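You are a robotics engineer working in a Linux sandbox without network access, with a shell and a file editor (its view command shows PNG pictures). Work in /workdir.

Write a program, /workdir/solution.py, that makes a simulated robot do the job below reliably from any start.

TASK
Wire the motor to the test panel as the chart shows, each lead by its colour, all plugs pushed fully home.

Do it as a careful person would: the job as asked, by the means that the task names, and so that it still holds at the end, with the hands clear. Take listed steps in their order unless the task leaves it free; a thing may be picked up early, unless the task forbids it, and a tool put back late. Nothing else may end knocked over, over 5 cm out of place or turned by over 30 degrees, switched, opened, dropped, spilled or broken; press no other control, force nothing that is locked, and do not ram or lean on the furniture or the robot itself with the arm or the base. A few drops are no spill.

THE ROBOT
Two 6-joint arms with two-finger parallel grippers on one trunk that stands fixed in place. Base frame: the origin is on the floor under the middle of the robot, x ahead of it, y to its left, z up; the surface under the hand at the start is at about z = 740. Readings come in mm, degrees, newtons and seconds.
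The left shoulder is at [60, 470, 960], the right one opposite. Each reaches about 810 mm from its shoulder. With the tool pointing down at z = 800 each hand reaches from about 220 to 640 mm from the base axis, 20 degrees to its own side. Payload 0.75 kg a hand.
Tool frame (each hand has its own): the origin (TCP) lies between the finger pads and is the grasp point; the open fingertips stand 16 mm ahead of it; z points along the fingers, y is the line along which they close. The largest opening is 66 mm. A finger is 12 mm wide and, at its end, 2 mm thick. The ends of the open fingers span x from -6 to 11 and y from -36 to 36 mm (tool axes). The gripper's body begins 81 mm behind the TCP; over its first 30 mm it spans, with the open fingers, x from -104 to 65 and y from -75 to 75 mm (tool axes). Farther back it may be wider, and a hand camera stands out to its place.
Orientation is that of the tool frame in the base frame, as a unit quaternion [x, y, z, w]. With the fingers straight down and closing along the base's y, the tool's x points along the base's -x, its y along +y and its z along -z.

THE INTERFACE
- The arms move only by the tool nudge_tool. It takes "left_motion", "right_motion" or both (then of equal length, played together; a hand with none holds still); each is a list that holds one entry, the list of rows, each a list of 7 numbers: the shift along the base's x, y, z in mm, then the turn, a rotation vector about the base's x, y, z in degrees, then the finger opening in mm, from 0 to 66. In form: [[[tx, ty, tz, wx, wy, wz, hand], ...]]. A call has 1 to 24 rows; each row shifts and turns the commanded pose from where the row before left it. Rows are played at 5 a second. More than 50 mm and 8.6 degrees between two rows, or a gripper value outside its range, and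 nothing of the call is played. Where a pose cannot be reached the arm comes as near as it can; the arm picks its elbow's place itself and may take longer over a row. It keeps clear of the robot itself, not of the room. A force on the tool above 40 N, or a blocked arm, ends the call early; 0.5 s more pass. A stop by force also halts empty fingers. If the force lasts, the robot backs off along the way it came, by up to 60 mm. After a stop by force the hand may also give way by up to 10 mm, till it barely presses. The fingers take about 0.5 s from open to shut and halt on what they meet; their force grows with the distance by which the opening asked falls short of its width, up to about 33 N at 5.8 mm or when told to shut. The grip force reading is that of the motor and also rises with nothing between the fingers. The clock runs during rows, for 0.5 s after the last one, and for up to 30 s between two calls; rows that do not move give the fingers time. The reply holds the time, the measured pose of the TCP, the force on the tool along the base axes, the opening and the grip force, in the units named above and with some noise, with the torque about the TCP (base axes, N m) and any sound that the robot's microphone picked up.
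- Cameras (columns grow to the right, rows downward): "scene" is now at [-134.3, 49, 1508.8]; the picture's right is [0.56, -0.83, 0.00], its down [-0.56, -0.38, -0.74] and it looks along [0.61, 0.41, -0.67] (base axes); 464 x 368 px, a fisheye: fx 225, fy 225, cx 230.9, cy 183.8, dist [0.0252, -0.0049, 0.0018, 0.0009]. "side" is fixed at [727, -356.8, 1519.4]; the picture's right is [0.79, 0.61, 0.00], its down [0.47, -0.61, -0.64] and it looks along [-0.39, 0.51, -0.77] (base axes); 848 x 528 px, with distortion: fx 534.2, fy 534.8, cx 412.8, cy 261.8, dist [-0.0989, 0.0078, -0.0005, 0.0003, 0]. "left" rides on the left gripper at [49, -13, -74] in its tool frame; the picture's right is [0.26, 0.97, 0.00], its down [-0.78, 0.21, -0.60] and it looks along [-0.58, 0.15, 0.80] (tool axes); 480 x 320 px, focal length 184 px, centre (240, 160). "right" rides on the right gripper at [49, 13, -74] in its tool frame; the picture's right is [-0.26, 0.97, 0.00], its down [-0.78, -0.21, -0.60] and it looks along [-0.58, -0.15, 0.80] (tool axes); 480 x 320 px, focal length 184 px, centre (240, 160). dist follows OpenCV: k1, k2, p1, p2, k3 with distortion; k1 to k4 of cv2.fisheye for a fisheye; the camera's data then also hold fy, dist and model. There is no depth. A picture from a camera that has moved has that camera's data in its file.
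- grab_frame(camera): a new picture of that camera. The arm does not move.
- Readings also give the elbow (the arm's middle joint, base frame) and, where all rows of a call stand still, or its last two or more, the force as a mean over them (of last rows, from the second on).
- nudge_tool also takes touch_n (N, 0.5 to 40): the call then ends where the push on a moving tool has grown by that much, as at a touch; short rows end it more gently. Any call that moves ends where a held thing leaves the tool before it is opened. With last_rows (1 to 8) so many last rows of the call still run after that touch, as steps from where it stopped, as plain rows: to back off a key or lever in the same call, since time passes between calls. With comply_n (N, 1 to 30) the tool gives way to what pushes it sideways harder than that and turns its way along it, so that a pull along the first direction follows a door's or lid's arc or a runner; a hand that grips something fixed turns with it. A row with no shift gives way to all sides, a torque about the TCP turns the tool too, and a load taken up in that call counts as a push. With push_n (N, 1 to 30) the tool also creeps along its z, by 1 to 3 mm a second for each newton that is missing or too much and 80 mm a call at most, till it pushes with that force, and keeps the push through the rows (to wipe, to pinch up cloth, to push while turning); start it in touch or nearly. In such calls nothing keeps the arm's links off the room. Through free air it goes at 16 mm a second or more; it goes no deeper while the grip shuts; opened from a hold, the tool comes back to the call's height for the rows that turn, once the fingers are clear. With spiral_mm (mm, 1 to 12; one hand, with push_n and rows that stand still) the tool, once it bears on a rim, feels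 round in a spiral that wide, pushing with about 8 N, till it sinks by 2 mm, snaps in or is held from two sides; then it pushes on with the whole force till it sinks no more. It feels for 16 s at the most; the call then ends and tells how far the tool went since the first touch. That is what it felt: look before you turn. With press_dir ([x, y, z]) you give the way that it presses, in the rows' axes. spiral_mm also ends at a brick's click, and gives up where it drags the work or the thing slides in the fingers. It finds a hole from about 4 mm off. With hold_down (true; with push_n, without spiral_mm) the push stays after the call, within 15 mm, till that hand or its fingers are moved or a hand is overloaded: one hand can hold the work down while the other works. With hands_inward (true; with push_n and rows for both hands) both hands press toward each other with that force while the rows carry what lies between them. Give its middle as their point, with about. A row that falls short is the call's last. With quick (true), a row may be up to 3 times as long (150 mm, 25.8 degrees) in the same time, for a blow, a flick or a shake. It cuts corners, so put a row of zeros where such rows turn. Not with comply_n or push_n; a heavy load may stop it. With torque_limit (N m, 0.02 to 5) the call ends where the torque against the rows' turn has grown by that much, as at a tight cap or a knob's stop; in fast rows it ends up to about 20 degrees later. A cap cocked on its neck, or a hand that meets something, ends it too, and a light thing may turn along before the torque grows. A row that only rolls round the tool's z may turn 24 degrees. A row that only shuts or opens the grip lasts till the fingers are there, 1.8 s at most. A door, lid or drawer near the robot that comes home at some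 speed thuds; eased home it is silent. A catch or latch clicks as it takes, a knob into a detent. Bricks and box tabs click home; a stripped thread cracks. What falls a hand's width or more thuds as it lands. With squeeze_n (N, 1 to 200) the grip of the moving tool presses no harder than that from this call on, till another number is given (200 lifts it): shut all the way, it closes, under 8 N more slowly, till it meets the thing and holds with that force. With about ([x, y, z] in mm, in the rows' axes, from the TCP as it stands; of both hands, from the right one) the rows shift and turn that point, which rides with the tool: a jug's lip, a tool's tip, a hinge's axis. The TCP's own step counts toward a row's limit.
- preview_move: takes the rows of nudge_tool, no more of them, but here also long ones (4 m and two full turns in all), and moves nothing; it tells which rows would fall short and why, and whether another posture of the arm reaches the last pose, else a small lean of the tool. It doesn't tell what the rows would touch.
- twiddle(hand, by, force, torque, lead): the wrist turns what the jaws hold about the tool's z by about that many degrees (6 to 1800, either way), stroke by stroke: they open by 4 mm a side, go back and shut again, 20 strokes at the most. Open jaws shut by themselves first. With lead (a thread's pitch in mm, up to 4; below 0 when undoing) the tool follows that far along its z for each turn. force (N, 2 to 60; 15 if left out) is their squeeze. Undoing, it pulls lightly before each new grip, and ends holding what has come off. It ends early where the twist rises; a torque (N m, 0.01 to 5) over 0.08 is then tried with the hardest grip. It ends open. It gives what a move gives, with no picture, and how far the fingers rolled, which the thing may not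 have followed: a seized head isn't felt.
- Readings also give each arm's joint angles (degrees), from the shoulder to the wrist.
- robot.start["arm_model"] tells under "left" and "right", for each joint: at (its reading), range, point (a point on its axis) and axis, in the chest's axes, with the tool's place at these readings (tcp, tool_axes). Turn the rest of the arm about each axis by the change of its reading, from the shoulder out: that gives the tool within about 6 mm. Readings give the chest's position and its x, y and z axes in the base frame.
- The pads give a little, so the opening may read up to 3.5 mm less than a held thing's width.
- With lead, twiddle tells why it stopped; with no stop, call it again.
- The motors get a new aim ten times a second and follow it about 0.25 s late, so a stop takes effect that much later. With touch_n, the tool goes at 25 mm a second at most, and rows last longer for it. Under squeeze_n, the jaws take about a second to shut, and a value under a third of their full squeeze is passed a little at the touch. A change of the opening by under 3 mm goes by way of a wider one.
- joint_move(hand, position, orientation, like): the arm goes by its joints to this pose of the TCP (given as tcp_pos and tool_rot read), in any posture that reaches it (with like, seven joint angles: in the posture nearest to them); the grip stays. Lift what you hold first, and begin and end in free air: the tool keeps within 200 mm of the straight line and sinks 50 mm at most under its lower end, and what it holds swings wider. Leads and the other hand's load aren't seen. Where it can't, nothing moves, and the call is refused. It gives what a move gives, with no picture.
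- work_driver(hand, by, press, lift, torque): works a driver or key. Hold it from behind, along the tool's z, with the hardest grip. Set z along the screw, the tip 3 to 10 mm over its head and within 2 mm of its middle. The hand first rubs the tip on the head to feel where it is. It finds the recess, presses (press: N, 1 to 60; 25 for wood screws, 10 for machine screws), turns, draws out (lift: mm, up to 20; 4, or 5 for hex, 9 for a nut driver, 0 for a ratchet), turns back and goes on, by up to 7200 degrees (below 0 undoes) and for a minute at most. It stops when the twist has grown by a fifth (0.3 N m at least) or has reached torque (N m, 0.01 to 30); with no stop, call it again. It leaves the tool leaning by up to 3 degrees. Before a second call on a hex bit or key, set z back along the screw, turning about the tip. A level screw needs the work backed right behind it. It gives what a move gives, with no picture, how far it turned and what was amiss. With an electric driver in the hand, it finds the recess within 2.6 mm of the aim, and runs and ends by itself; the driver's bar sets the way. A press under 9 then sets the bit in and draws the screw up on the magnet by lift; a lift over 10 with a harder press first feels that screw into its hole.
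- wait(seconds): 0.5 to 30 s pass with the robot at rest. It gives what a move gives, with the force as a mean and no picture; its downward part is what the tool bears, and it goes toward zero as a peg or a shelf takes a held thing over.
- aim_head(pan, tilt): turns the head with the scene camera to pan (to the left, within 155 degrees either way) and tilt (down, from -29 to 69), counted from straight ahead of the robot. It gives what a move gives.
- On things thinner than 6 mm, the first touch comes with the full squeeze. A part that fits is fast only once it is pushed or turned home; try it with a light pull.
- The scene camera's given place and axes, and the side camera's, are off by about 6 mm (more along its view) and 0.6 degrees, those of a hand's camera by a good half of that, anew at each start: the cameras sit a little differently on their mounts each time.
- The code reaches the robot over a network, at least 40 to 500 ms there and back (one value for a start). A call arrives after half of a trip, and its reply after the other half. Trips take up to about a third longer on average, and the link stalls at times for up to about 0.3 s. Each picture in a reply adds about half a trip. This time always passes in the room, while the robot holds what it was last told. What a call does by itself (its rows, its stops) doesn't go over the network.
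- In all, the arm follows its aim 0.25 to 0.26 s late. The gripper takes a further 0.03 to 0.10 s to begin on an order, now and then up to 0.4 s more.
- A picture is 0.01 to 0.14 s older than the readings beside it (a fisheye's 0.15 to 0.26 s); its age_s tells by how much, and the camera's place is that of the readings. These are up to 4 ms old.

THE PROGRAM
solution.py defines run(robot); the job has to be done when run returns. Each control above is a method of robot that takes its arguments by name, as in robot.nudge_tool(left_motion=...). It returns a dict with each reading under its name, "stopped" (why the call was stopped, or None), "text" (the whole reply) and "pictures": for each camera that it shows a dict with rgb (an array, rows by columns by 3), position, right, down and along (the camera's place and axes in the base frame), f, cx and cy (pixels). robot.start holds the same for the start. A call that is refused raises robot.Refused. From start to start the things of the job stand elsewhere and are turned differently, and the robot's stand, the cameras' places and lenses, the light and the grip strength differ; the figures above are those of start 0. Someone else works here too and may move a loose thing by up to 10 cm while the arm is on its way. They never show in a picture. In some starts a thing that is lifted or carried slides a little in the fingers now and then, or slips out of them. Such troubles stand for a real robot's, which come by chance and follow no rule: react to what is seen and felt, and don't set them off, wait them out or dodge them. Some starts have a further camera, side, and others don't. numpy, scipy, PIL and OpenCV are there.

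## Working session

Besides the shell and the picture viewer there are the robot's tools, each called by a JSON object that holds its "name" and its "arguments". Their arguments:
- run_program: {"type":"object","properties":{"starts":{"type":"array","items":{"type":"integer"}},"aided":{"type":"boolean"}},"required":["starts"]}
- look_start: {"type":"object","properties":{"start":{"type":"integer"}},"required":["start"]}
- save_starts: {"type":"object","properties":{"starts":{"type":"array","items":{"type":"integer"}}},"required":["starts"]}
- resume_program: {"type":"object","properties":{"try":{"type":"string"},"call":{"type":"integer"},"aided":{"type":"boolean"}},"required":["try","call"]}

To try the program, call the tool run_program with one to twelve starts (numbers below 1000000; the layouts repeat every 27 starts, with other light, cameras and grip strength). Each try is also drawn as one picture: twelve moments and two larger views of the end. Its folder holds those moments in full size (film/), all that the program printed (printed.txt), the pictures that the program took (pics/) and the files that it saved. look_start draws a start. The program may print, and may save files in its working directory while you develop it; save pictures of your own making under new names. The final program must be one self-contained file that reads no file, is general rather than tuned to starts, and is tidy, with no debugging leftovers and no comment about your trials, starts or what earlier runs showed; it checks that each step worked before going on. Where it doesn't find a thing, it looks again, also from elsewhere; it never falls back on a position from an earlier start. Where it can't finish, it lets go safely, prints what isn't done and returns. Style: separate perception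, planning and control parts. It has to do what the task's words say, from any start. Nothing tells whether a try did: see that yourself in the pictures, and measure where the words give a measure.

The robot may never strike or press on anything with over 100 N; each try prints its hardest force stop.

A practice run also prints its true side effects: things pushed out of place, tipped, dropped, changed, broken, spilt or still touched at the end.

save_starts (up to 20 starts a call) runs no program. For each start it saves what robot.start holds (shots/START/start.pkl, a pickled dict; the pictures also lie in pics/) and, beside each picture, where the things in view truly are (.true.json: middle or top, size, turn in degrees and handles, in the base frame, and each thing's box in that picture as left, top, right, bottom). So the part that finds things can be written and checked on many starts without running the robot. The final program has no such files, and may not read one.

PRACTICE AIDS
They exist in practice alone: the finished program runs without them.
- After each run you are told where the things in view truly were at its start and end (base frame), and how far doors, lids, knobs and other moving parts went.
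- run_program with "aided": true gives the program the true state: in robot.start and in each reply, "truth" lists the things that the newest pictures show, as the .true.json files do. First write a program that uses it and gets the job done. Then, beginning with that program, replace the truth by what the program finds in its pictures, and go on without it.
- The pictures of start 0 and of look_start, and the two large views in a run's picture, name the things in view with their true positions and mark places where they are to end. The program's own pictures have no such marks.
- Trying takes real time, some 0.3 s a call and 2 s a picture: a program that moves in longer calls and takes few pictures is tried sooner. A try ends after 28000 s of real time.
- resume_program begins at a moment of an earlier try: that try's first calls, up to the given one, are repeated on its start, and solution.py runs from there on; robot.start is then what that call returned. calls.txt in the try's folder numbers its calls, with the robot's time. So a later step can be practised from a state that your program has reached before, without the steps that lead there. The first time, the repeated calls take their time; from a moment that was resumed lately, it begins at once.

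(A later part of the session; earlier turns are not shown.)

```bash
cd /workdir && cat src/26_plugs* src/28_bench*
```

```text
# ======================================================================================
# Perception: the plugs
# ======================================================================================

@dataclass
class Plug:
    tip: np.ndarray
    axis: np.ndarray          # the way the pin points
    score: float = 0.0
    crowding: float = 0.0

    def at(self, back):
        return self.tip - np.multiply.outer(back, self.axis)

    @property
    def middle(self):
        return self.at(BODY_MIDDLE)

    @property
    def reversed(self):
        return Plug(self.at(2 * BODY_MIDDLE), -self.axis)

    def placed(self, pose):
        return Plug(pose.to_world(self.tip), pose.axes @ self.axis, self.score)


def probes(*rows):
    """Points about a plug, on both sides of it: how far back from the tip, how far out, and a third value
    that tells how far a round face bulges there when it is seen at a slant."""
    return np.array([(back, side * out, bulge) for backs, out, bulge in rows for back in backs
                     for side in ((1, -1) if out else (1,))], float)


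ON_BODY = probes(((19.3, 22), 0, -5.5), ((19.6, 22), 4.5, -3), ((27, 33, 39, 45, 51, 55, 60), 0, 0),
                 ((27, 33, 39, 45), 4.7, 0), ((51,), 2.4, 0))
OFF_BODY = probes(((20, 28, 36, 45), 7.4, 0), ((24, 40), 9, 0), ((16.6, 13.5), 4, -4), ((52, 57), 5.5, 1))
ON_PIN = probes(((1.5, 4, 8, 12), 0, 0), ((4, 10), 1.1, 0))
OFF_PIN = probes(((3, 9), 3.8, 0), ((-1.5, -3), 0, 0))
AHEAD = probes(*(((back,), out, 0) for back in (-3.5, -8) for out in (0, 2, 4)))      # a lead goes on where a pin ends
PROBES = [ON_BODY, OFF_BODY, ON_PIN, OFF_PIN, AHEAD]

# The outline as rows of probes, each with the degrees by which it faces forward there, and its weight.
OUTLINE_ROWS = ((((0,), 0.3, -0.6), 90, 1.5), (((1.5,), 1.35, 0), 23, 1), (((4, 7, 10, 13), 2, 0), 0, 1),
                (((18,), 1, -5), 90, 0.7), (((18,), 3.2, -3.9), 80, 1.3), (((18.5,), 5.1, -2.2), 45, 1),
                (((21, 24, 27), 5.95, 0), 0, 1), (((31, 36, 41, 45), 5.95, 0), 0, 0.6), (((48,), 4.8, 1.8), -80, 2),
                (((52,), 3.15, 0), -9, 0.7), (((55,), 2.65, 0), -9, 0.7), (((56,), 2.2, 1), -60, 0.7))
OUTLINE = probes(*(row[0] for row in OUTLINE_ROWS))
OUTLINE_FACING, OUTLINE_WEIGHT = np.array([row[1:] for row in OUTLINE_ROWS for _ in probes(row[0])]).T
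OUTLINE_RUN = np.column_stack([np.cos(np.radians(OUTLINE_FACING)),
                               np.sin(np.radians(OUTLINE_FACING)) * np.sign(OUTLINE[:, 1]), 0 * OUTLINE_FACING])


def mat_colour(views, panel):
    """The logarithm of the colour that the mat in front of the panel has for a camera."""
    points = panel.pose.to_world(grid(np.arange(-220, -60, 12), np.arange(-440, 240, 12), [-DECK_HEIGHT]))
    seen = np.concatenate([sample(view.masked(view.rgb), view.project(points)) for view in views])
    return np.nanmedian(np.log(seen + 8), axis=0)


def colour_maps(view, mat):
    """For each lead's colour, and for brass, how much each pixel looks like it, from 0 to 1."""
    red, green, blue = (np.log(cv2.GaussianBlur(view.rgb, (0, 0), 0.6) + 8) - mat).transpose(2, 0, 1)
    warm, cool = red - green, blue - green
    maps = {
        "red": soft_step(warm + 0.3 * cool, 0.55, 0.5),
        "yellow": soft_step(-cool, 0.55, 0.45) * soft_step(warm, 0.0, 0.2) * soft_step(-warm, -0.7, 0.2),
        "blue": soft_step(0.8 * cool - 0.6 * warm, 0.42, 0.35) * soft_step(cool, 0.2, 0.2),
        "green": soft_step(-0.9 * warm - 0.45 * cool, 0.4, 0.4) * soft_step(-cool, 0.05, 0.15),
    }
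    golden = np.minimum(2 * warm, 0.3 * warm - cool) * soft_step(-warm, -0.8, 0.3)
    golden = cv2.morphologyEx(np.maximum(golden, 0).astype(np.float32), cv2.MORPH_TOPHAT, np.ones((15, 15)))
    maps["brass"] = soft_step(golden / np.clip(cv2.dilate(golden, np.ones((5, 5))), 0.2, 0.6), 0.55, 0.6)
    darkness = -np.maximum(np.maximum(red, green), blue)
    black = (soft_step(darkness / 0.55 + np.minimum(warm + cool, 0.25) / 0.16, 1.55, 1.2)
             * soft_step(-np.hypot(warm - 0.1, cool - 0.08), -0.33, 0.15))
    maps["black"] = cv2.morphologyEx(black.astype(np.float32), cv2.MORPH_CLOSE, np.ones((3, 3)))
    return {name: view.masked(image) for name, image in maps.items()}


def edge_map(view):
    """At twice the picture's size, the squared slope of its light (xx, xy, yy), scaled to 1 on any clear edge."""
    def enlarged(image):
        return cv2.GaussianBlur(cv2.resize(image, None, fx=2, fy=2, interpolation=cv2.INTER_CUBIC), (0, 0), 0.8)
    light = view.rgb ** 2
    light = enlarged(light - 0.7 * light.mean(axis=2, keepdims=True))
    across, down = (cv2.Sobel(light, -1, *order) / 4 for order in ((1, 0), (0, 1)))
    slopes = np.dstack([(a * b).sum(axis=2) for a, b in ((across, across), (across, down), (down, down))])
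    grain = enlarged(6 * cv2.blur(view.grey + 5, (5, 5))) ** 2
    return slopes / (cv2.dilate(slopes[..., 0] + slopes[..., 2], np.ones((5, 5))) + grain)[..., None]


def probe_pixels(view, tips, axes, points):
    """Where the probes of many plugs fall in a view."""
    back, out, bulge = points.T
    sight = tips - view.camera.at
    sideways = np.cross(axes, sight)
    apart = np.linalg.norm(sideways, axis=1, keepdims=True) + 1e-6
    back = back + bulge * np.minimum(np.abs(np.sum(sight * axes, axis=1, keepdims=True) - back) / apart, 8)
    return view.project(tips[:, None] - axes[:, None] * back[..., None] + (sideways / apart)[:, None] * out[:, None])


def colour_scores(view, colour, tips, axes):
    """How well plugs so placed match the colours of a view, 1 at best, and the share of each that is in view."""
    pixels = probe_pixels(view, tips, axes, np.concatenate(PROBES))
    groups = np.split(pixels, np.cumsum([len(group) for group in PROBES])[:-1], axis=1)
    values = [sample(view.maps[name], group) for name, group in zip([colour] * 2 + ["brass"] * 3, groups)]
    on_body, off_body, on_pin, off_pin = (np.nan_to_num(value, nan=0.2).mean(axis=1) for value in values[:4])
    goes_on = np.nan_to_num(values[4]).reshape(-1, 2, 5).max(axis=2).min(axis=1)
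    seen = 0.65 * np.isfinite(values[0]).mean(axis=1) + 0.35 * np.isfinite(values[2]).mean(axis=1)
    return 0.65 * (on_body - off_body) + 0.35 * (on_pin - np.maximum(off_pin, goes_on * (colour == "yellow"))), seen


def outline_scores(view, tips, axes):
    """How well the outlines of plugs so placed fall on the edges in a view, about 0.7 at best."""
    pixels = probe_pixels(view, tips, axes, OUTLINE)
    x, y = np.moveaxis(unit(probe_pixels(view, tips, axes, OUTLINE + 0.1 * OUTLINE_RUN) - pixels), -1, 0)
    xx, xy, yy = np.moveaxis(sample(view.maps["edges"], 2 * pixels + 0.5), -1, 0)
    return np.average(np.nan_to_num(xx * y * y - 2 * xy * x * y + yy * x * x, nan=0.3), axis=1, weights=OUTLINE_WEIGHT)


def joint_scores(views, colour, tips, axes, sharpness=0.0):
    """The match of colours over several views, where the nearer count more and what is hidden counts little.

    The outline in the last view has a share of sharpness in it.
    """
    total = weight = shown = 0.0
    for view in views:
        score, seen = colour_scores(view, colour, tips, axes)
        nearness = 1 / np.linalg.norm(tips.mean(axis=0) - view.camera.at)
        total, weight, shown = total + nearness * score, weight + nearness * seen, np.maximum(shown, seen)
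    scores = total / (weight + 1e-9) * (0.5 + 0.5 * shown) * np.minimum(2 * shown, 1)
    return (1 - sharpness) * scores + sharpness * outline_scores(views[-1], tips, axes) if sharpness else scores


def optimise(score, spread, rounds=7, count=160):
    """The cross-entropy method, from zero: the parameters that score best, and their score."""
    random, mean, covariance = np.random.default_rng(0), np.zeros(len(spread)), np.diag(np.square(spread))
    for _ in range(rounds):
        trials = random.multivariate_normal(mean, covariance, count)
        elite = trials[np.argsort(-score(trials))[:count // 8]]
        covariance = 0.85 * (elite - mean).T @ (elite - mean) / len(elite) + 0.15 * covariance
        mean = elite.mean(axis=0)
    return mean, score(mean[None])[0]


def adjust_plug(views, colour, plug, bench, flat, sharpness):
    """The best pose near a given one, either level at its height or in any way."""
    side = unit(np.cross(plug.axis + [1e-3, 0, 0], UP))
    sight = unit(plug.middle - views[-1].camera.at)
    aside = unit(np.cross(sight, plug.axis))
    if flat:
        shifts, leans = 3 * np.array([plug.axis, side]), np.array([0.15 * side])
    else:
        shifts = np.array([3 * aside, 3 * np.cross(sight, aside), (7 + 12 * sharpness) * sight])
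        leans = np.array([0.15 * aside, (0.25 + 0.5 * sharpness) * np.cross(aside, plug.axis)])

    def model(trials):
        axes = unit(plug.axis + trials[:, len(shifts):] @ leans)
        return plug.middle + trials[:, :len(shifts)] @ shifts + axes * BODY_MIDDLE, axes

    def score(trials):
        tips, axes = model(trials)
        return joint_scores(views, colour, tips, axes, sharpness) - bench.implausibility(tips, axes)

    freedoms = len(shifts) + len(leans)
    found, value = optimise(score, np.full(freedoms, 0.4 if sharpness else 1.0), rounds=3 + freedoms)
    return Plug(*(part[0] for part in model(found[None])), value)


def refine_plug(views, colour, plug, bench):
    """The best pose near a rough one, either way round; a plug lies flat unless the views say otherwise."""
    eye, level = views[-1].camera.at, bench.ground(plug.middle) + BODY_RADIUS
    rest = eye + (plug.middle - eye) * (level - eye[2]) / min(plug.middle[2] - eye[2], -1.0)
    axis, found = unit(plug.axis * [1, 1, 0] + [1e-3, 0, 0]), []
    for start, flat in ((Plug(rest + axis * BODY_MIDDLE, axis), True), (plug, False)):
        rough = adjust_plug(views, colour, start, bench, flat, 0.0)
        found.append(max((adjust_plug(views, colour, way, bench, flat, 0.55) for way in (rough, rough.reversed)),
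                         key=lambda fit: fit.score) if rough.score > 0.3 else rough)
    lying, raised = found
    return raised if raised.score > lying.score + 0.04 else lying


def thick_spots(view, colour, bench):
    """The pixels where a colour is about as thick as a plug's body, not as thin as its lead."""
    mask = (np.nan_to_num(view.maps[colour]) > 0.45).astype(np.uint8)
    thickness = cv2.GaussianBlur(cv2.distanceTransform(mask, cv2.DIST_L2, 5), (0, 0), 1.0)
    rows, columns = np.nonzero((thickness >= cv2.dilate(thickness, np.ones((3, 3))) - 0.4) & (thickness > 1.3))
    pixels = np.column_stack([columns, rows])
    places = view.on_level(pixels, TABLE_Z + BODY_RADIUS)
    ratio = thickness[rows, columns] * view.camera.to_local(places)[:, 2] / view.focal / BODY_RADIUS
    ratio *= (ratio < 2.5) & (bench.within(places) | bench.within(view.on_level(pixels, DECK_Z + 30)))
    spots = []
    while len(spots) < 100 and (ratio > 0.5).any():
        spots.append(pixels[ratio.argmax()])
        ratio *= np.linalg.norm(places - places[ratio.argmax()], axis=1) > 7 * max(1, ratio.max())
    return spots


DIRECTIONS = np.array([(about_z(heading) @ about_y(dip))[:, 0] for dip, step in ((0, 12), (-25, 18), (25, 15), (50, 20), (75, 45))
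                       for heading in range(0, 360, step)])


def rough_plugs(views, colour, bench, lying=False):
    """For each thick spot, the best of a coarse set of plugs that lie flat there, and of those that don't."""
    rough, rises, directions = [], (6, 16, 27, 38, 49, 62, 76, 92)[:1 if lying else None], DIRECTIONS[:30 if lying else None]
    for view in views:
        for pixel in thick_spots(view, colour, bench):
            middles = np.array([view.on_level(pixel, TABLE_Z + rise) for rise in rises])
            axes = np.tile(directions, (len(middles), 1))
            tips = middles.repeat(len(directions), axis=0) + axes * BODY_MIDDLE
            if lying or colour_scores(view, colour, tips[::5], axes[::5])[0].max() > 0.25:
                scores = joint_scores(views, colour, tips, axes) - bench.implausibility(tips, axes)
                rough += [Plug(tips[best], axes[best], scores[best]) for best in {scores.argmax(), scores[:30].argmax()}]
    return sorted((plug for plug in rough if plug.score > 0.2), key=lambda plug: -plug.score)


def distinct(plugs, apart, twist=181):
    """The best of each cluster of plugs that are alike in place and direction, the surest first."""
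    kept = []
    for plug in sorted(plugs, key=lambda plug: -plug.score):
        if all(np.linalg.norm(plug.middle - other.middle) > apart or angle_between(plug.axis, other.axis) > twist
               for other in kept):
            kept.append(plug)
    return kept


def find_plugs(views, colour, bench):
    """The loose plugs of a colour in views of one moment, the surest first."""
    refined = [refine_plug(views, colour, plug, bench) for plug in distinct(rough_plugs(views, colour, bench), 12, 20)[:10]]
    found = distinct([plug for plug in refined if plug.score > 0.44], 11)
    for plug in found:
        plug.crowding = crowding(views, colour, plug)
    return found


def fit_hold(view, colour, hold, doubt):
    """A held plug in tool axes, from a view and from how it was thought to sit; doubt scales the search."""
    across, place = np.cross(hold.axis, [0.0, 1.0, 0.0]), (hold.tip - PINCH) @ hold.axis
    spread = np.array([2.0 * doubt, 1.0 * doubt, 0.4, 0.07 * doubt, 0.015])

    def model(trials):
        axes = unit(hold.axis * [1, 0, 1] + trials[:, 3:4] * across + trials[:, 4:] * [0, 1, 0])
        pinched = hold.at(place) * [1, 0, 1] + trials[:, 1:3] @ np.array([across, [0, 1, 0]])
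        return pinched + axes * (place + trials[:, :1]), axes

    def match(trials):
        tips, axes = model(trials)
        return joint_scores([view], colour, view.tool.to_world(tips), axes @ view.tool.axes.T, 0.8)

    found, _ = optimise(lambda trials: match(trials) - 0.007 * np.log1p((trials / spread) ** 2).sum(axis=1),
                        1.5 * spread, rounds=12, count=480)
    return Plug(*(part[0] for part in model(found[None])), match(found[None])[0])


def crowding(views, colour, plug):
    """How much of the room that the fingers need round a plug is taken by leads, from 0 to 1."""
    side = unit(np.cross(plug.axis + [1e-3, 0, 0], UP))
    along = plug.at(np.arange(22.0, 50, 4))
    beside = np.concatenate([along + side * out - UP * 3 for out in (-13, -10, 10, 13)])
    shares = [max(np.nan_to_num(sample(view.maps[name], view.project(points))).mean()
                  for name in CHART for points in ((beside,) if name == colour else (beside, along)))
              for view in views]
    return float(np.mean(shares))


# ======================================================================================
# Perception: what is known of the bench
# ======================================================================================

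def box_distance(points, box):
    """How far points lie outside a box; below 0 inside it."""
    outside = np.maximum(np.array(box[0]) - points, points - np.array(box[1]))
    return np.linalg.norm(np.maximum(outside, 0), axis=-1) + np.minimum(outside.max(axis=-1), 0)


def corners(box):
    return grid(*zip(*box))


class Bench:
    """The two units, the plugs that sit in them, and where the loose plugs were last seen."""

    def __init__(self):
        self.panel, self.motor = make_panel(), make_motor()
        self.units = [self.panel, self.motor]
        self.seated = {}                                  # socket: colour
        self.loose = {colour: [] for colour in CHART}
        self.cells = grid(np.arange(190, 700, 4), np.arange(-560, 620, 4), [TABLE_Z + 3])
        self.covered = np.zeros(len(self.cells))          # how much of a lead each cell of the table last showed

    def unit_of(self, name):
        return self.panel if name in self.panel.sockets else self.motor

    def nearest_unit(self, point):
        return min(self.units, key=lambda thing: box_distance(thing.pose.to_local(point), thing.deck))

    def socket(self, name):
        return self.unit_of(name).socket(name)

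    def home(self, name):
        """A plug pushed fully into a socket."""
        return Plug(self.socket(name) - UP * PIN_LENGTH, -UP)

    @property
    def free_sockets(self):
        return [name for thing in self.units for name in thing.sockets if name not in self.seated]

    def within(self, points):
        """Whether points are over the part of the bench where a lead can be."""
        local = self.panel.pose.to_local(points)
        return (points[..., 0] > 150) & (local[..., 0] < 135) & (np.abs(local[..., 1] + 110) < 520)

    def ground(self, points):
        """The height of the table or deck under points."""
        height = np.full(points.shape[:-1], TABLE_Z)
        for thing in self.units:
            height[box_distance(thing.pose.to_local(points) * [1, 1, 0], thing.deck) <= 0] = DECK_Z
        return height

    def implausibility(self, tips, axes):
        """A cost for plugs that sink into the bench, and a small one for those that touch nothing."""
        backs, radii = np.array([0, PIN_LENGTH, BODY_END]), np.array([PIN_RADIUS, BODY_RADIUS, BODY_RADIUS])
        points = tips[:, None] - axes[:, None] * backs[:, None]
        gap = (points[..., 2] - self.ground(points) - radii * np.sqrt(1.001 - axes[:, 2:] ** 2)).min(axis=1)
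        return 0.03 * np.maximum(-gap - 2, 0) + 0.004 * np.clip(gap - 3, 0, 10)

    def read_colours(self, view, mat):
        """Gives a view its colour maps, blanked where a known thing has a lead's colour."""
        view.maps = dict(colour_maps(view, mat), edges=edge_map(view))
        known = [(self.panel.pose.to_world(corners(PANEL_LABEL)), ("yellow", "brass")),
                 (self.motor.pose.to_world(corners(self.motor.parts[1])), ("red", "brass", "black")),
                 (self.panel.pose.to_world(corners(self.panel.parts[0])), ("black",))]
        known += [(round_edge(self.socket(name), 7.5, 8).points, ("black",)) for name in self.free_sockets]
        known += [(self.socket(name) + corners(((-6, -6, 0), (6, 6, 36))), (colour,)) for name, colour in self.seated.items()]
        for thing in self.units:
            box, eye = corners(thing.deck), thing.pose.to_local(view.camera.at)
            for axis, end in itertools.product((0, 1), (0, 1)):
                if (eye[axis] > thing.deck[end][axis]) == end:
                    known.append((thing.pose.to_world(box[box[:, axis] == thing.deck[end][axis]]), ("black",)))
        for points, names in known:
            covered = view.cover(points)
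            for name in names:
                view.maps[name][covered] = np.nan

    def note_leads(self, view):
        leads = np.fmax.reduce([view.maps[colour] for colour in CHART])
        seen = sample(leads, view.project(self.cells))
        steep = unit(self.cells - view.camera.at)[:, 2] < -0.7
        self.covered = np.where(np.isfinite(seen) & steep, seen, self.covered)

    def clutter(self, point, radius):
        """The share of the table round a point that leads were last seen to cover."""
        near = np.abs(self.cells[:, :2] - point[:2]).max(axis=1) < radius
        return self.covered[near].mean() if near.any() else 1.0
```

```bash
cd /workdir && cat src/30_planning* src/40_arm* 
```

```text
# ======================================================================================
# Planning
# ======================================================================================

ROBOT_SLAB = (-400, -700, 770), (180, 700, 837)
CHART_ROOM = (140, -600, -45), (400, 300, 235)          # in the panel's frame
FINGER_TIP = np.array([(8.4, 0, 16), (8.4, 2, 16), (-1.3, 0, 16), (-1.3, 2, 16)])
FINGER_HULL = np.array([(12, 10, -2), (-8, 10, -2), (16.6, 20, -25), (-16, 20, -25), (16.6, 4, -25), (-16, 4, -25),
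                        (27.5, 27, -46), (27.5, 5, -46), (-26, 27, -52), (-26, 7, -52), (0, 27, -45),
                        (20, 27, -70), (-24, 27, -70)])
HAND_HULL = np.concatenate([grid([-28, 0, 28], np.linspace(-75, 75, 9), [-81, -108]),
                            grid([48], [-36, -12, 12, 36], [-72]), grid([65], [-36, -12, 12, 36], [-85, -110]),
                            *(grid([x], [-21, 0, 21], [z]) for x, z in ((-55, -88), (-80, -90), (-104, -96), (-114, -117))),
                            grid([-35, 35], [-35, 35], [-140, -175])])
CRUISE_Z = 925.0
GRIP_PLACE = 28.0             # the fingertips hold a plug no nearer to its tip than this
PARKED = {hand: Pose(np.array([330.0, 520.0 * side, 1000.0]), leaning(180, 0)) for hand, side in SIDE.items()}

# The short leads go first and the outermost sockets last, so that no lead lies across an empty socket.
WIRING_ORDER = [("red", CHART["red"]), ("red", CHART["red"]), ("green", CHART["green"]), ("green", CHART["green"]),
                ("blue", ("LAMP OUT",)), ("black", ("ROTOR OUT",)), ("yellow", ("LAMP IN",)),
                ("black", ("SUPPLY NEUTRAL",)), ("yellow", ("AMMETER OUT",)), ("blue", ("FIELD IN",))]


def room_round(bench, points):
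    """How far points are from the nearest hard thing other than the table."""
    distances = [box_distance(points, ROBOT_SLAB), box_distance(bench.panel.pose.to_local(points), CHART_ROOM)]
    for thing in bench.units:
        local = thing.pose.to_local(points)
        distances += [box_distance(local, box) for box in (thing.deck, *thing.parts)]
    distances += [box_distance(points - bench.socket(name), ((-7, -7, 0), (7, 7, 42))) for name in bench.seated]
    return np.min(distances, axis=0)


def hand_points(tool, opening):
    """Points on the fingertips, the rest of the fingers, and the gripper's body."""
    tips, fingers = (np.concatenate([on_finger(part, side, opening) for side in (1, -1)]) for part in (FINGER_TIP, FINGER_HULL))
    return [tool.to_world(part) for part in (tips, fingers, HAND_HULL)]


def clearance(bench, hand, tool, opening):
    """The room left round the hand beyond its margins; only the fingertips may touch the table."""
    parts = hand_points(tool, opening) + [KINEMATICS[hand].forearm(tool)]
    points, margins = np.concatenate(parts), np.repeat([1.0, 1.5, 7.0, 42.0], [len(part) for part in parts])
    over_table = points[:, 2] - TABLE_Z + np.where(margins > 2, 0, 12)
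    return (np.minimum(room_round(bench, points), over_table) - margins).min()


def snagging(bench, points):
    """How deep points reach into the room where the leads arch over the seated plugs."""
    return max([0.0] + [-box_distance(points - bench.socket(name), ((-40, -32, 0), (25, 32, 95))).min() for name in bench.seated])


def strain(bench, hand, tool, opening):
    """What a pose costs for being near a joint's limit or near things; infinite where it can't be taken."""
    leeway = KINEMATICS[hand].leeway(tool)
    room = clearance(bench, hand, tool, opening) if leeway > 4 else -1
    if room < 0:
        return np.inf
    return (max(0, 14 - leeway) / 6 + max(0, 5 - room) / 4
            + snagging(bench, np.concatenate(hand_points(tool, opening))) / 25)


def wrist_travel(hand, start, goal):
    return np.abs(KINEMATICS[hand].joints(goal) - KINEMATICS[hand].joints(start))[3:].max()


def cheapest(options, extra):
    """Of (cost, option) pairs the one that costs least once extra(option), which is never negative, is added."""
    best = np.inf, None
    for cost, option in sorted(options, key=lambda pair: pair[0]):
        if cost >= best[0]:
            break
        total = cost + extra(option)
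        if total < best[0]:
            best = total, option
    return best


def plan_route(bench, hand, start, goal, opening, lowest=CRUISE_Z):
    """Poses to pass on the way to a goal: up, across at a height where the way is clear, and down."""
    kinematics = KINEMATICS[hand]

    def route(height, back):
        ends = [end.shifted(UP * max(0, height - end.at[2]) - [back, 0, 0]) for end in (start, goal)]
        for index, end in enumerate(ends):
            inward = unit((kinematics.shoulder - end.at) * [1, 1, 0])
            while kinematics.joints(ends[index])[2] < 28:
                ends[index] = ends[index].shifted(inward * 5)
        return ends + [goal]

    def trouble(option):
        poses = kinematics.path(*route(*option)[:2], step=25)
        room = min(clearance(bench, hand, pose, opening) for pose in poses)
        points = np.concatenate([part for pose in poses[:-1] or poses for part in hand_points(pose, opening)])
        return 5 * max(0, 12 - room) + snagging(bench, points - UP * 15) / 8

    options = [(rise / 50 + back / 30, (lowest + rise, back)) for rise in (0, 40, 80, 130) for back in (0, 70)]
    return route(*cheapest(options, trouble)[1])


def plan_look(bench, hand, start, target, eye, headings=range(0, 360, 30)):
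    """A pose whose camera, from about target + eye, sees the target just over the fingertips: (cost, pose)."""
    mount, inward = nominal_mount(hand), unit((KINEMATICS[hand].shoulder - target) * [1, 1, 0])
    ray, options = mount.axes @ unit(np.array([0.0, -0.36, 1.0])), []
    for heading, nearer in itertools.product(headings, (0, 70, 140)):
        place, upright = eye + inward * nearer, leaning(heading, 18)
        axes = swing(upright @ ray, unit(-place)) @ upright
        tool = Pose(target + place - axes @ mount.at, axes)
        options.append((nearer / 50 + wrist_travel(hand, start, tool) / 150, tool))
    return cheapest(options, lambda tool: strain(bench, hand, tool, 66))


@dataclass
class Grasp:
    hand: str
    plug: Plug
    tool: Pose
    hold: Plug                # the plug in tool axes, once the fingers have shut
    opening: float
    onward: np.ndarray        # the way the hand comes in
    style: tuple              # slant, roll and skew
    grounded: bool            # whether the fingertips then stand on what the plug lies on
    direct: bool = False      # whether the plug can go from this grasp into its socket


def make_hold(slant, depth=BODY_RADIUS):
    """A plug at slant degrees to the fingers, whose tips reach depth beyond its axis."""
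    axis = about_y(slant)[:, 2]
    through = -about_y(slant)[:, 0]
    return Plug(axis * ((FINGER_TIP @ axis).max() + GRIP_PLACE) + through * ((FINGER_TIP @ through).max() - depth), axis)


def make_grasp(bench, hand, plug, style, opening):
    """The fingers slant towards the pin, roll about the plug, and may come askew, turning it as they shut."""
    slant, roll, skew = style
    axis = about_z(skew) @ plug.axis
    level = unit(np.cross(axis, UP)) if abs(axis[2]) < 0.97 else unit(np.cross(axis, [-1.0, 0.0, 0.0]))
    closing = turn(axis * roll) @ level
    axes = np.array([np.cross(closing, axis), closing, axis]).T @ about_y(-slant)
    for depth in np.arange(7.0, 1.4, -0.5):
        hold = make_hold(slant, depth)
        tool = Pose(plug.middle - axes @ hold.middle, axes)
        tips = hand_points(tool, 10)[0]
        if tips[:, 2].min() > bench.ground(plug.middle) + 0.45:
            onward = unit(-UP + closing * closing[2] + axes[:, 2] * abs(axis[2]) * 1.5)
            return Grasp(hand, plug, tool, hold, opening, onward, style, depth < 6)
    return None


def grasp_strain(bench, grasp):
    cost = strain(bench, grasp.hand, grasp.tool, grasp.opening)
    for back in (25, 65):
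        if cost < np.inf:
            cost = max(cost, strain(bench, grasp.hand, grasp.tool.shifted(-grasp.onward * back), grasp.opening))
    return cost


def plan_grasp(bench, plug, socket, hands=tuple(SIDE), shunned=()):
    """The best grasp of a plug that is bound for a socket: (cost, grasp)."""
    options, lying = [], plug.middle[2] - bench.ground(plug.middle) < BODY_RADIUS + 5
    rolls = (0, 12, -12, 22, -22, 30, -30) if lying else range(-90, 91, 15)
    for hand in hands:
        inserting = plan_insertion(bench, hand, make_hold(50), socket)[0]
        for style in itertools.product((42, 50, 56, 62, 75, 90, 105, 120), rolls, (0, 12, -12, 24, -24) if lying else (0,)):
            slant, roll, skew = style
            direct = slant < 65 and inserting < np.inf
            cost = abs(slant - 50) / 7 + inserting if direct else 7 + abs(slant - 80) / 40
            cost += (roll / (17 if lying else 70)) ** 2 + (skew / 18) ** 2 + 2 * shunned.count((hand, style))
            options += [(cost, (hand, style, 24.0, direct)), (cost + 0.7, (hand, style, 18.0, direct))]

    def grasp_of(option):
        grasp = make_grasp(bench, option[0], plug, option[1], option[2])
        if grasp:
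            grasp.direct = option[3]
        return grasp

    def extra(option):
        grasp = grasp_of(option)
        return grasp_strain(bench, grasp) if grasp else np.inf

    cost, option = cheapest(options, extra)
    return cost, option and grasp_of(option)


def choose_plug(bench, plugs, sockets, shunned=()):
    """Which plug goes to which socket, and by which grasp; the lead's other plug should be dragged little."""
    best = np.inf, None
    for plug, socket in itertools.product(plugs, sockets):
        cost, grasp = plan_grasp(bench, plug, socket, shunned=shunned)
        cost = cost / 3 + 4 * plug.crowding + 6 * max(0, 0.65 - plug.score)
        for other in plugs:
            if other is not plug:
                cost += np.linalg.norm((other.at(110.0) - bench.socket(socket))[:2]) / 50
                cost += max(0, 70 - room_round(bench, other.middle)) / 15
        if cost < best[0]:
            best = cost, (plug, socket, grasp)
    return best[1]


def upright_pose(hold, tip, heading):
    """The tool that stands a held plug on its tip, with the camera's side towards heading."""
    axes = leaning(heading, -np.degrees(np.arctan2(hold.axis[0], hold.axis[2])))
    axes = swing(axes @ hold.axis, -UP) @ axes
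    return Pose(tip - axes @ hold.tip, axes)


def plan_insertion(bench, hand, hold, socket, start=None):
    """The heading from which a hand best puts a held plug into a socket: (cost, heading)."""
    square, tip = heading_of(-bench.unit_of(socket).pose.axes[:, 0]), bench.home(socket).tip

    def extra(heading):
        tool = upright_pose(hold, tip, heading)
        cost = max(strain(bench, hand, tool, 22), strain(bench, hand, tool.shifted(UP * 45), 12))
        if start is not None:
            cost += angle_between(start.axes[:, 1], tool.axes[:, 1]) / 60
        return cost + max(0, 25 - KINEMATICS[hand].joints(tool)[4]) / 12

    return cheapest([((aside / 50) ** 2, square + aside) for aside in range(-70, 71, 10)], extra)


def plan_put_down(bench, hand, start, hold, colour, socket):
    """The pose that lays a held plug on a clear part of the table, from where it can go into its socket."""
    held, goal, front = hold.placed(start), bench.socket(socket), bench.panel.pose.at[0]
    anchors = [bench.socket(name) for name in CHART[colour] if name in bench.seated]
    inserters = [other for other in SIDE if plan_insertion(bench, other, make_hold(50), socket)[1] is not None]
    options = []
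    for middle in grid(np.arange(max(265, front - 240), front - 50, 20), np.arange(-440, 560, 25), [TABLE_Z + BODY_RADIUS]):
        cost = np.linalg.norm((middle - held.middle)[:2]) / 120 + np.linalg.norm((middle - goal)[:2]) / 250
        for anchor in anchors:
            slack = max(125, *(np.linalg.norm((place - anchor)[:2]) for place in (held.middle, goal)))
            cost += max(0, np.linalg.norm((middle - anchor)[:2]) - slack) / 8
        if cost < 6:
            cost += 25 * bench.clutter(middle, 26)
            options += [(cost + abs(twist) / 80, (middle, heading_of(held.axis) + twist)) for twist in range(-160, 161, 20)]

    def laid(option):
        axis = about_z(option[1])[:, 0]
        axes = leaning(option[1], 90 - np.degrees(np.arctan2(hold.axis[0], hold.axis[2])))
        return Plug(option[0] + axis * BODY_MIDDLE, axis), Pose(option[0] - axes @ hold.middle, axes)

    def extra(option):
        plug, tool = laid(option)
        cost = strain(bench, hand, tool, 26)
        if cost == np.inf or room_round(bench, plug.tip) < 15:
            return np.inf
        return cost + min([np.inf] + [np.mean([min(6, grasp_strain(bench, make_grasp(bench, other, plug, (50, 0, skew), 26)))
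                                               for skew in (-15, 0, 15)]) for other in inserters])

    option = cheapest(options, extra)[1]
    return option and laid(option)[1]


# ======================================================================================
# Control: one arm
# ======================================================================================

# In degrees for each joint: how far friction makes it trail its command, and a swing that frees it.
FRICTION = np.array([0.17, 1.1, 0.44, 0.25, 0.28, 0.27])
FREEING_SWING = np.array([1.3, 3.8, 2.6, 2.0, 2.0, 2.0])
STIFFNESS = np.array([1.0, 4.0, 3.6, 1.4, 2.3, 0.5])        # N m for each degree
SWING_PARTS = (1, 1, 0.55, 0.28, 0.12, 0.04, 0)


class Arm:
    """Moves one hand.  Its poses are true ones: the errors of the readings are allowed for."""

    def __init__(self, robot, hand, errors):
        self.robot, self.hand, self.errors = robot, hand, errors
        self.kinematics = KINEMATICS[hand]
        self._read(robot.start)
        self.sent, self.opening = self.reading, float(np.clip(self.width, 0, 66))
        self.way = np.ones(6)
        self.sounds = []

    def _read(self, reply):
        self.reading = Pose(np.array(reply[self.hand + "_tcp_pos"], float),
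                            Rotation.from_quat(reply[self.hand + "_tool_rot"]).as_matrix())
        self.force = np.array(reply[self.hand + "_force"], float)
        self.width = reply[self.hand + "_width"]

    @property
    def pose(self):
        return self.errors.true_pose(self.reading)

    @property
    def command(self):
        """Where the hand was last told to be, which the soft joints only roughly follow."""
        return self.errors.true_pose(self.sent)

    def picture(self):
        view = HandView(self.robot.grab_frame(camera=self.hand)["pictures"][self.hand], self.hand, self.width)
        self.reading = view.reading
        return view

    def play(self, poses, opening=None, **options):
        """Commands the poses one after the other, five a second; false if the move was stopped."""
        self.opening = self.opening if opening is None else float(opening)
        poses, rows = [self.errors.reading_of(pose) for pose in poses], []
        for before, after in zip([self.sent] + poses, poses):
            step = before.step_to(after)
            count = int(max(np.linalg.norm(step[:3]) / 49.5, np.linalg.norm(step[3:]) / 8.5)) + 1
            rows += [[*map(float, step / count), self.opening]] * count
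        while rows:
            reply = self.robot.nudge_tool(**{self.hand + "_motion": [rows[:24]]}, **options)
            self._read(reply)
            self.sounds += re.findall("snap|pop", str(reply.get("heard")))
            if reply["stopped"] or any("out of reach" in key for key in reply):
                self.sent = self.reading
                return False
            for row in rows[:24]:
                self.sent = Pose(self.sent.at + row[:3], turn(row[3:6]) @ self.sent.axes)
            rows = rows[24:]
        return True

    def shift(self, by, step=25.0, **options):
        start, count = self.command, int(np.linalg.norm(by) / step + 0.999) or 1
        return self.play([start.shifted(by * part) for part in np.arange(1, count + 1) / count], **options)

    def grip(self, opening):
        return self.play([self.command], opening)

    def travel(self, goals, step=45.0, **options):
        poses = [self.command]
        for goal in goals:
            if np.abs(poses[-1].step_to(goal)).max() > 0.5:
                poses += self.kinematics.path(poses[-1], goal, step)
        return self.play(poses[1:] or poses, **options)

    def arrive(self, goal, onward, **options):
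        """Brings the hand itself to the goal, each joint turning the way it has to go on along onward.

        What it then misses the goal by is put down to the command, so that the next arrival is closer.
        """
        joints = self.kinematics.joints(goal)
        self.way = np.where(self.kinematics.joints(goal.shifted(onward)) >= joints - 1e-4, 1.0, -1.0)
        swings = [self.kinematics.pose(joints + self.way * (FRICTION - FREEING_SWING * part)) for part in SWING_PARTS]
        if not self.play(self.kinematics.path(self.command, swings[0], 30) + swings[1:], **options):
            return False
        missed = self.errors.reading_of(goal).step_to(self.reading)
        note('   arrive', missed)  # dev
        self.sent = Pose(self.sent.at + np.clip(missed[:3], -8, 8), turn(np.clip(missed[3:], -2, 2)) @ self.sent.axes)
        return True

    def trim(self, point, target, onward, tolerance):
        """After arrive, brings a point of the tool onto the line that runs along onward through the target.

        Where a joint has gone too far the arm swings back and comes again, so that its friction stays as it was.
        """
        for gain in (0.9, 0.7, 0.5):
            pose = self.pose
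            miss, joints = target - pose.to_world(point), self.kinematics.joints(pose)
            if np.linalg.norm(miss - onward * (miss @ onward)) < tolerance:
                break
            miss = gain * (miss - onward * np.clip(miss @ onward, -2, 0))
            errors = [self.kinematics.joints_with_wrist(pose.at + miss + onward * ahead, joints[3:]) - joints
                      for ahead in (0, -1.5, 1.5)]
            error = min(errors, key=lambda turns: (turns * self.way < -0.05).any())
            aim, overshot = self.kinematics.joints(self.command) + error, (error * self.way < -0.05).any()
            back = self.way * FREEING_SWING * [1, 1, 1, 0, 0, 0]
            poses = [aim - back * part for part in SWING_PARTS] if overshot else [aim - error / 2, aim]
            if not self.play([self.kinematics.pose(joints) for joints in poses]):
                break
            note('   trim was', miss / gain, 'now', target - self.pose.to_world(point), overshot)  # dev

    def feel_along(self, way, distance, beyond):
        """After arrive, goes on by about a distance, and by up to beyond more, till the hand meets something.

        Gives how far it went, or None if it met nothing.
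        """
        start, told = self.pose.at, 0.0
        for goal in np.arange(distance - 1, distance + beyond + 1, 2.5):
            free = self.shift(way * (goal - told), step=5)
            told, went = goal, (self.pose.at - start) @ way
            note('   feel %.1f of %.1f: behind %.1f' % (told, distance, told - went), self.force)  # dev
            if told - went > 2.2 or not free:
                return went
        return None

    def press_down(self, goal, point, force):
        """After arrive, tells each joint what it needs for the hand to reach the goal and press down with a point.

        A joint that hardly has to turn is left amid its friction, where it holds still.
        """
        joints = self.kinematics.joints(goal)
        rates = self.kinematics.joints(goal.shifted(-UP)) - joints
        drops = [goal.to_world(point)[2] - self.kinematics.pose(joints + nudge).to_world(point)[2] for nudge in np.eye(6)]
        aim = self.kinematics.pose(joints + FRICTION * np.clip(rates / 0.07, -1, 1) ** 3
                                   + force * np.degrees(drops) / 1000 / STIFFNESS)
        return self.play(self.kinematics.path(self.command, aim, 2.5))

    def relax(self):
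        """Takes the command back to where the hand is, so that it presses no more."""
        return self.play([self.pose])
```

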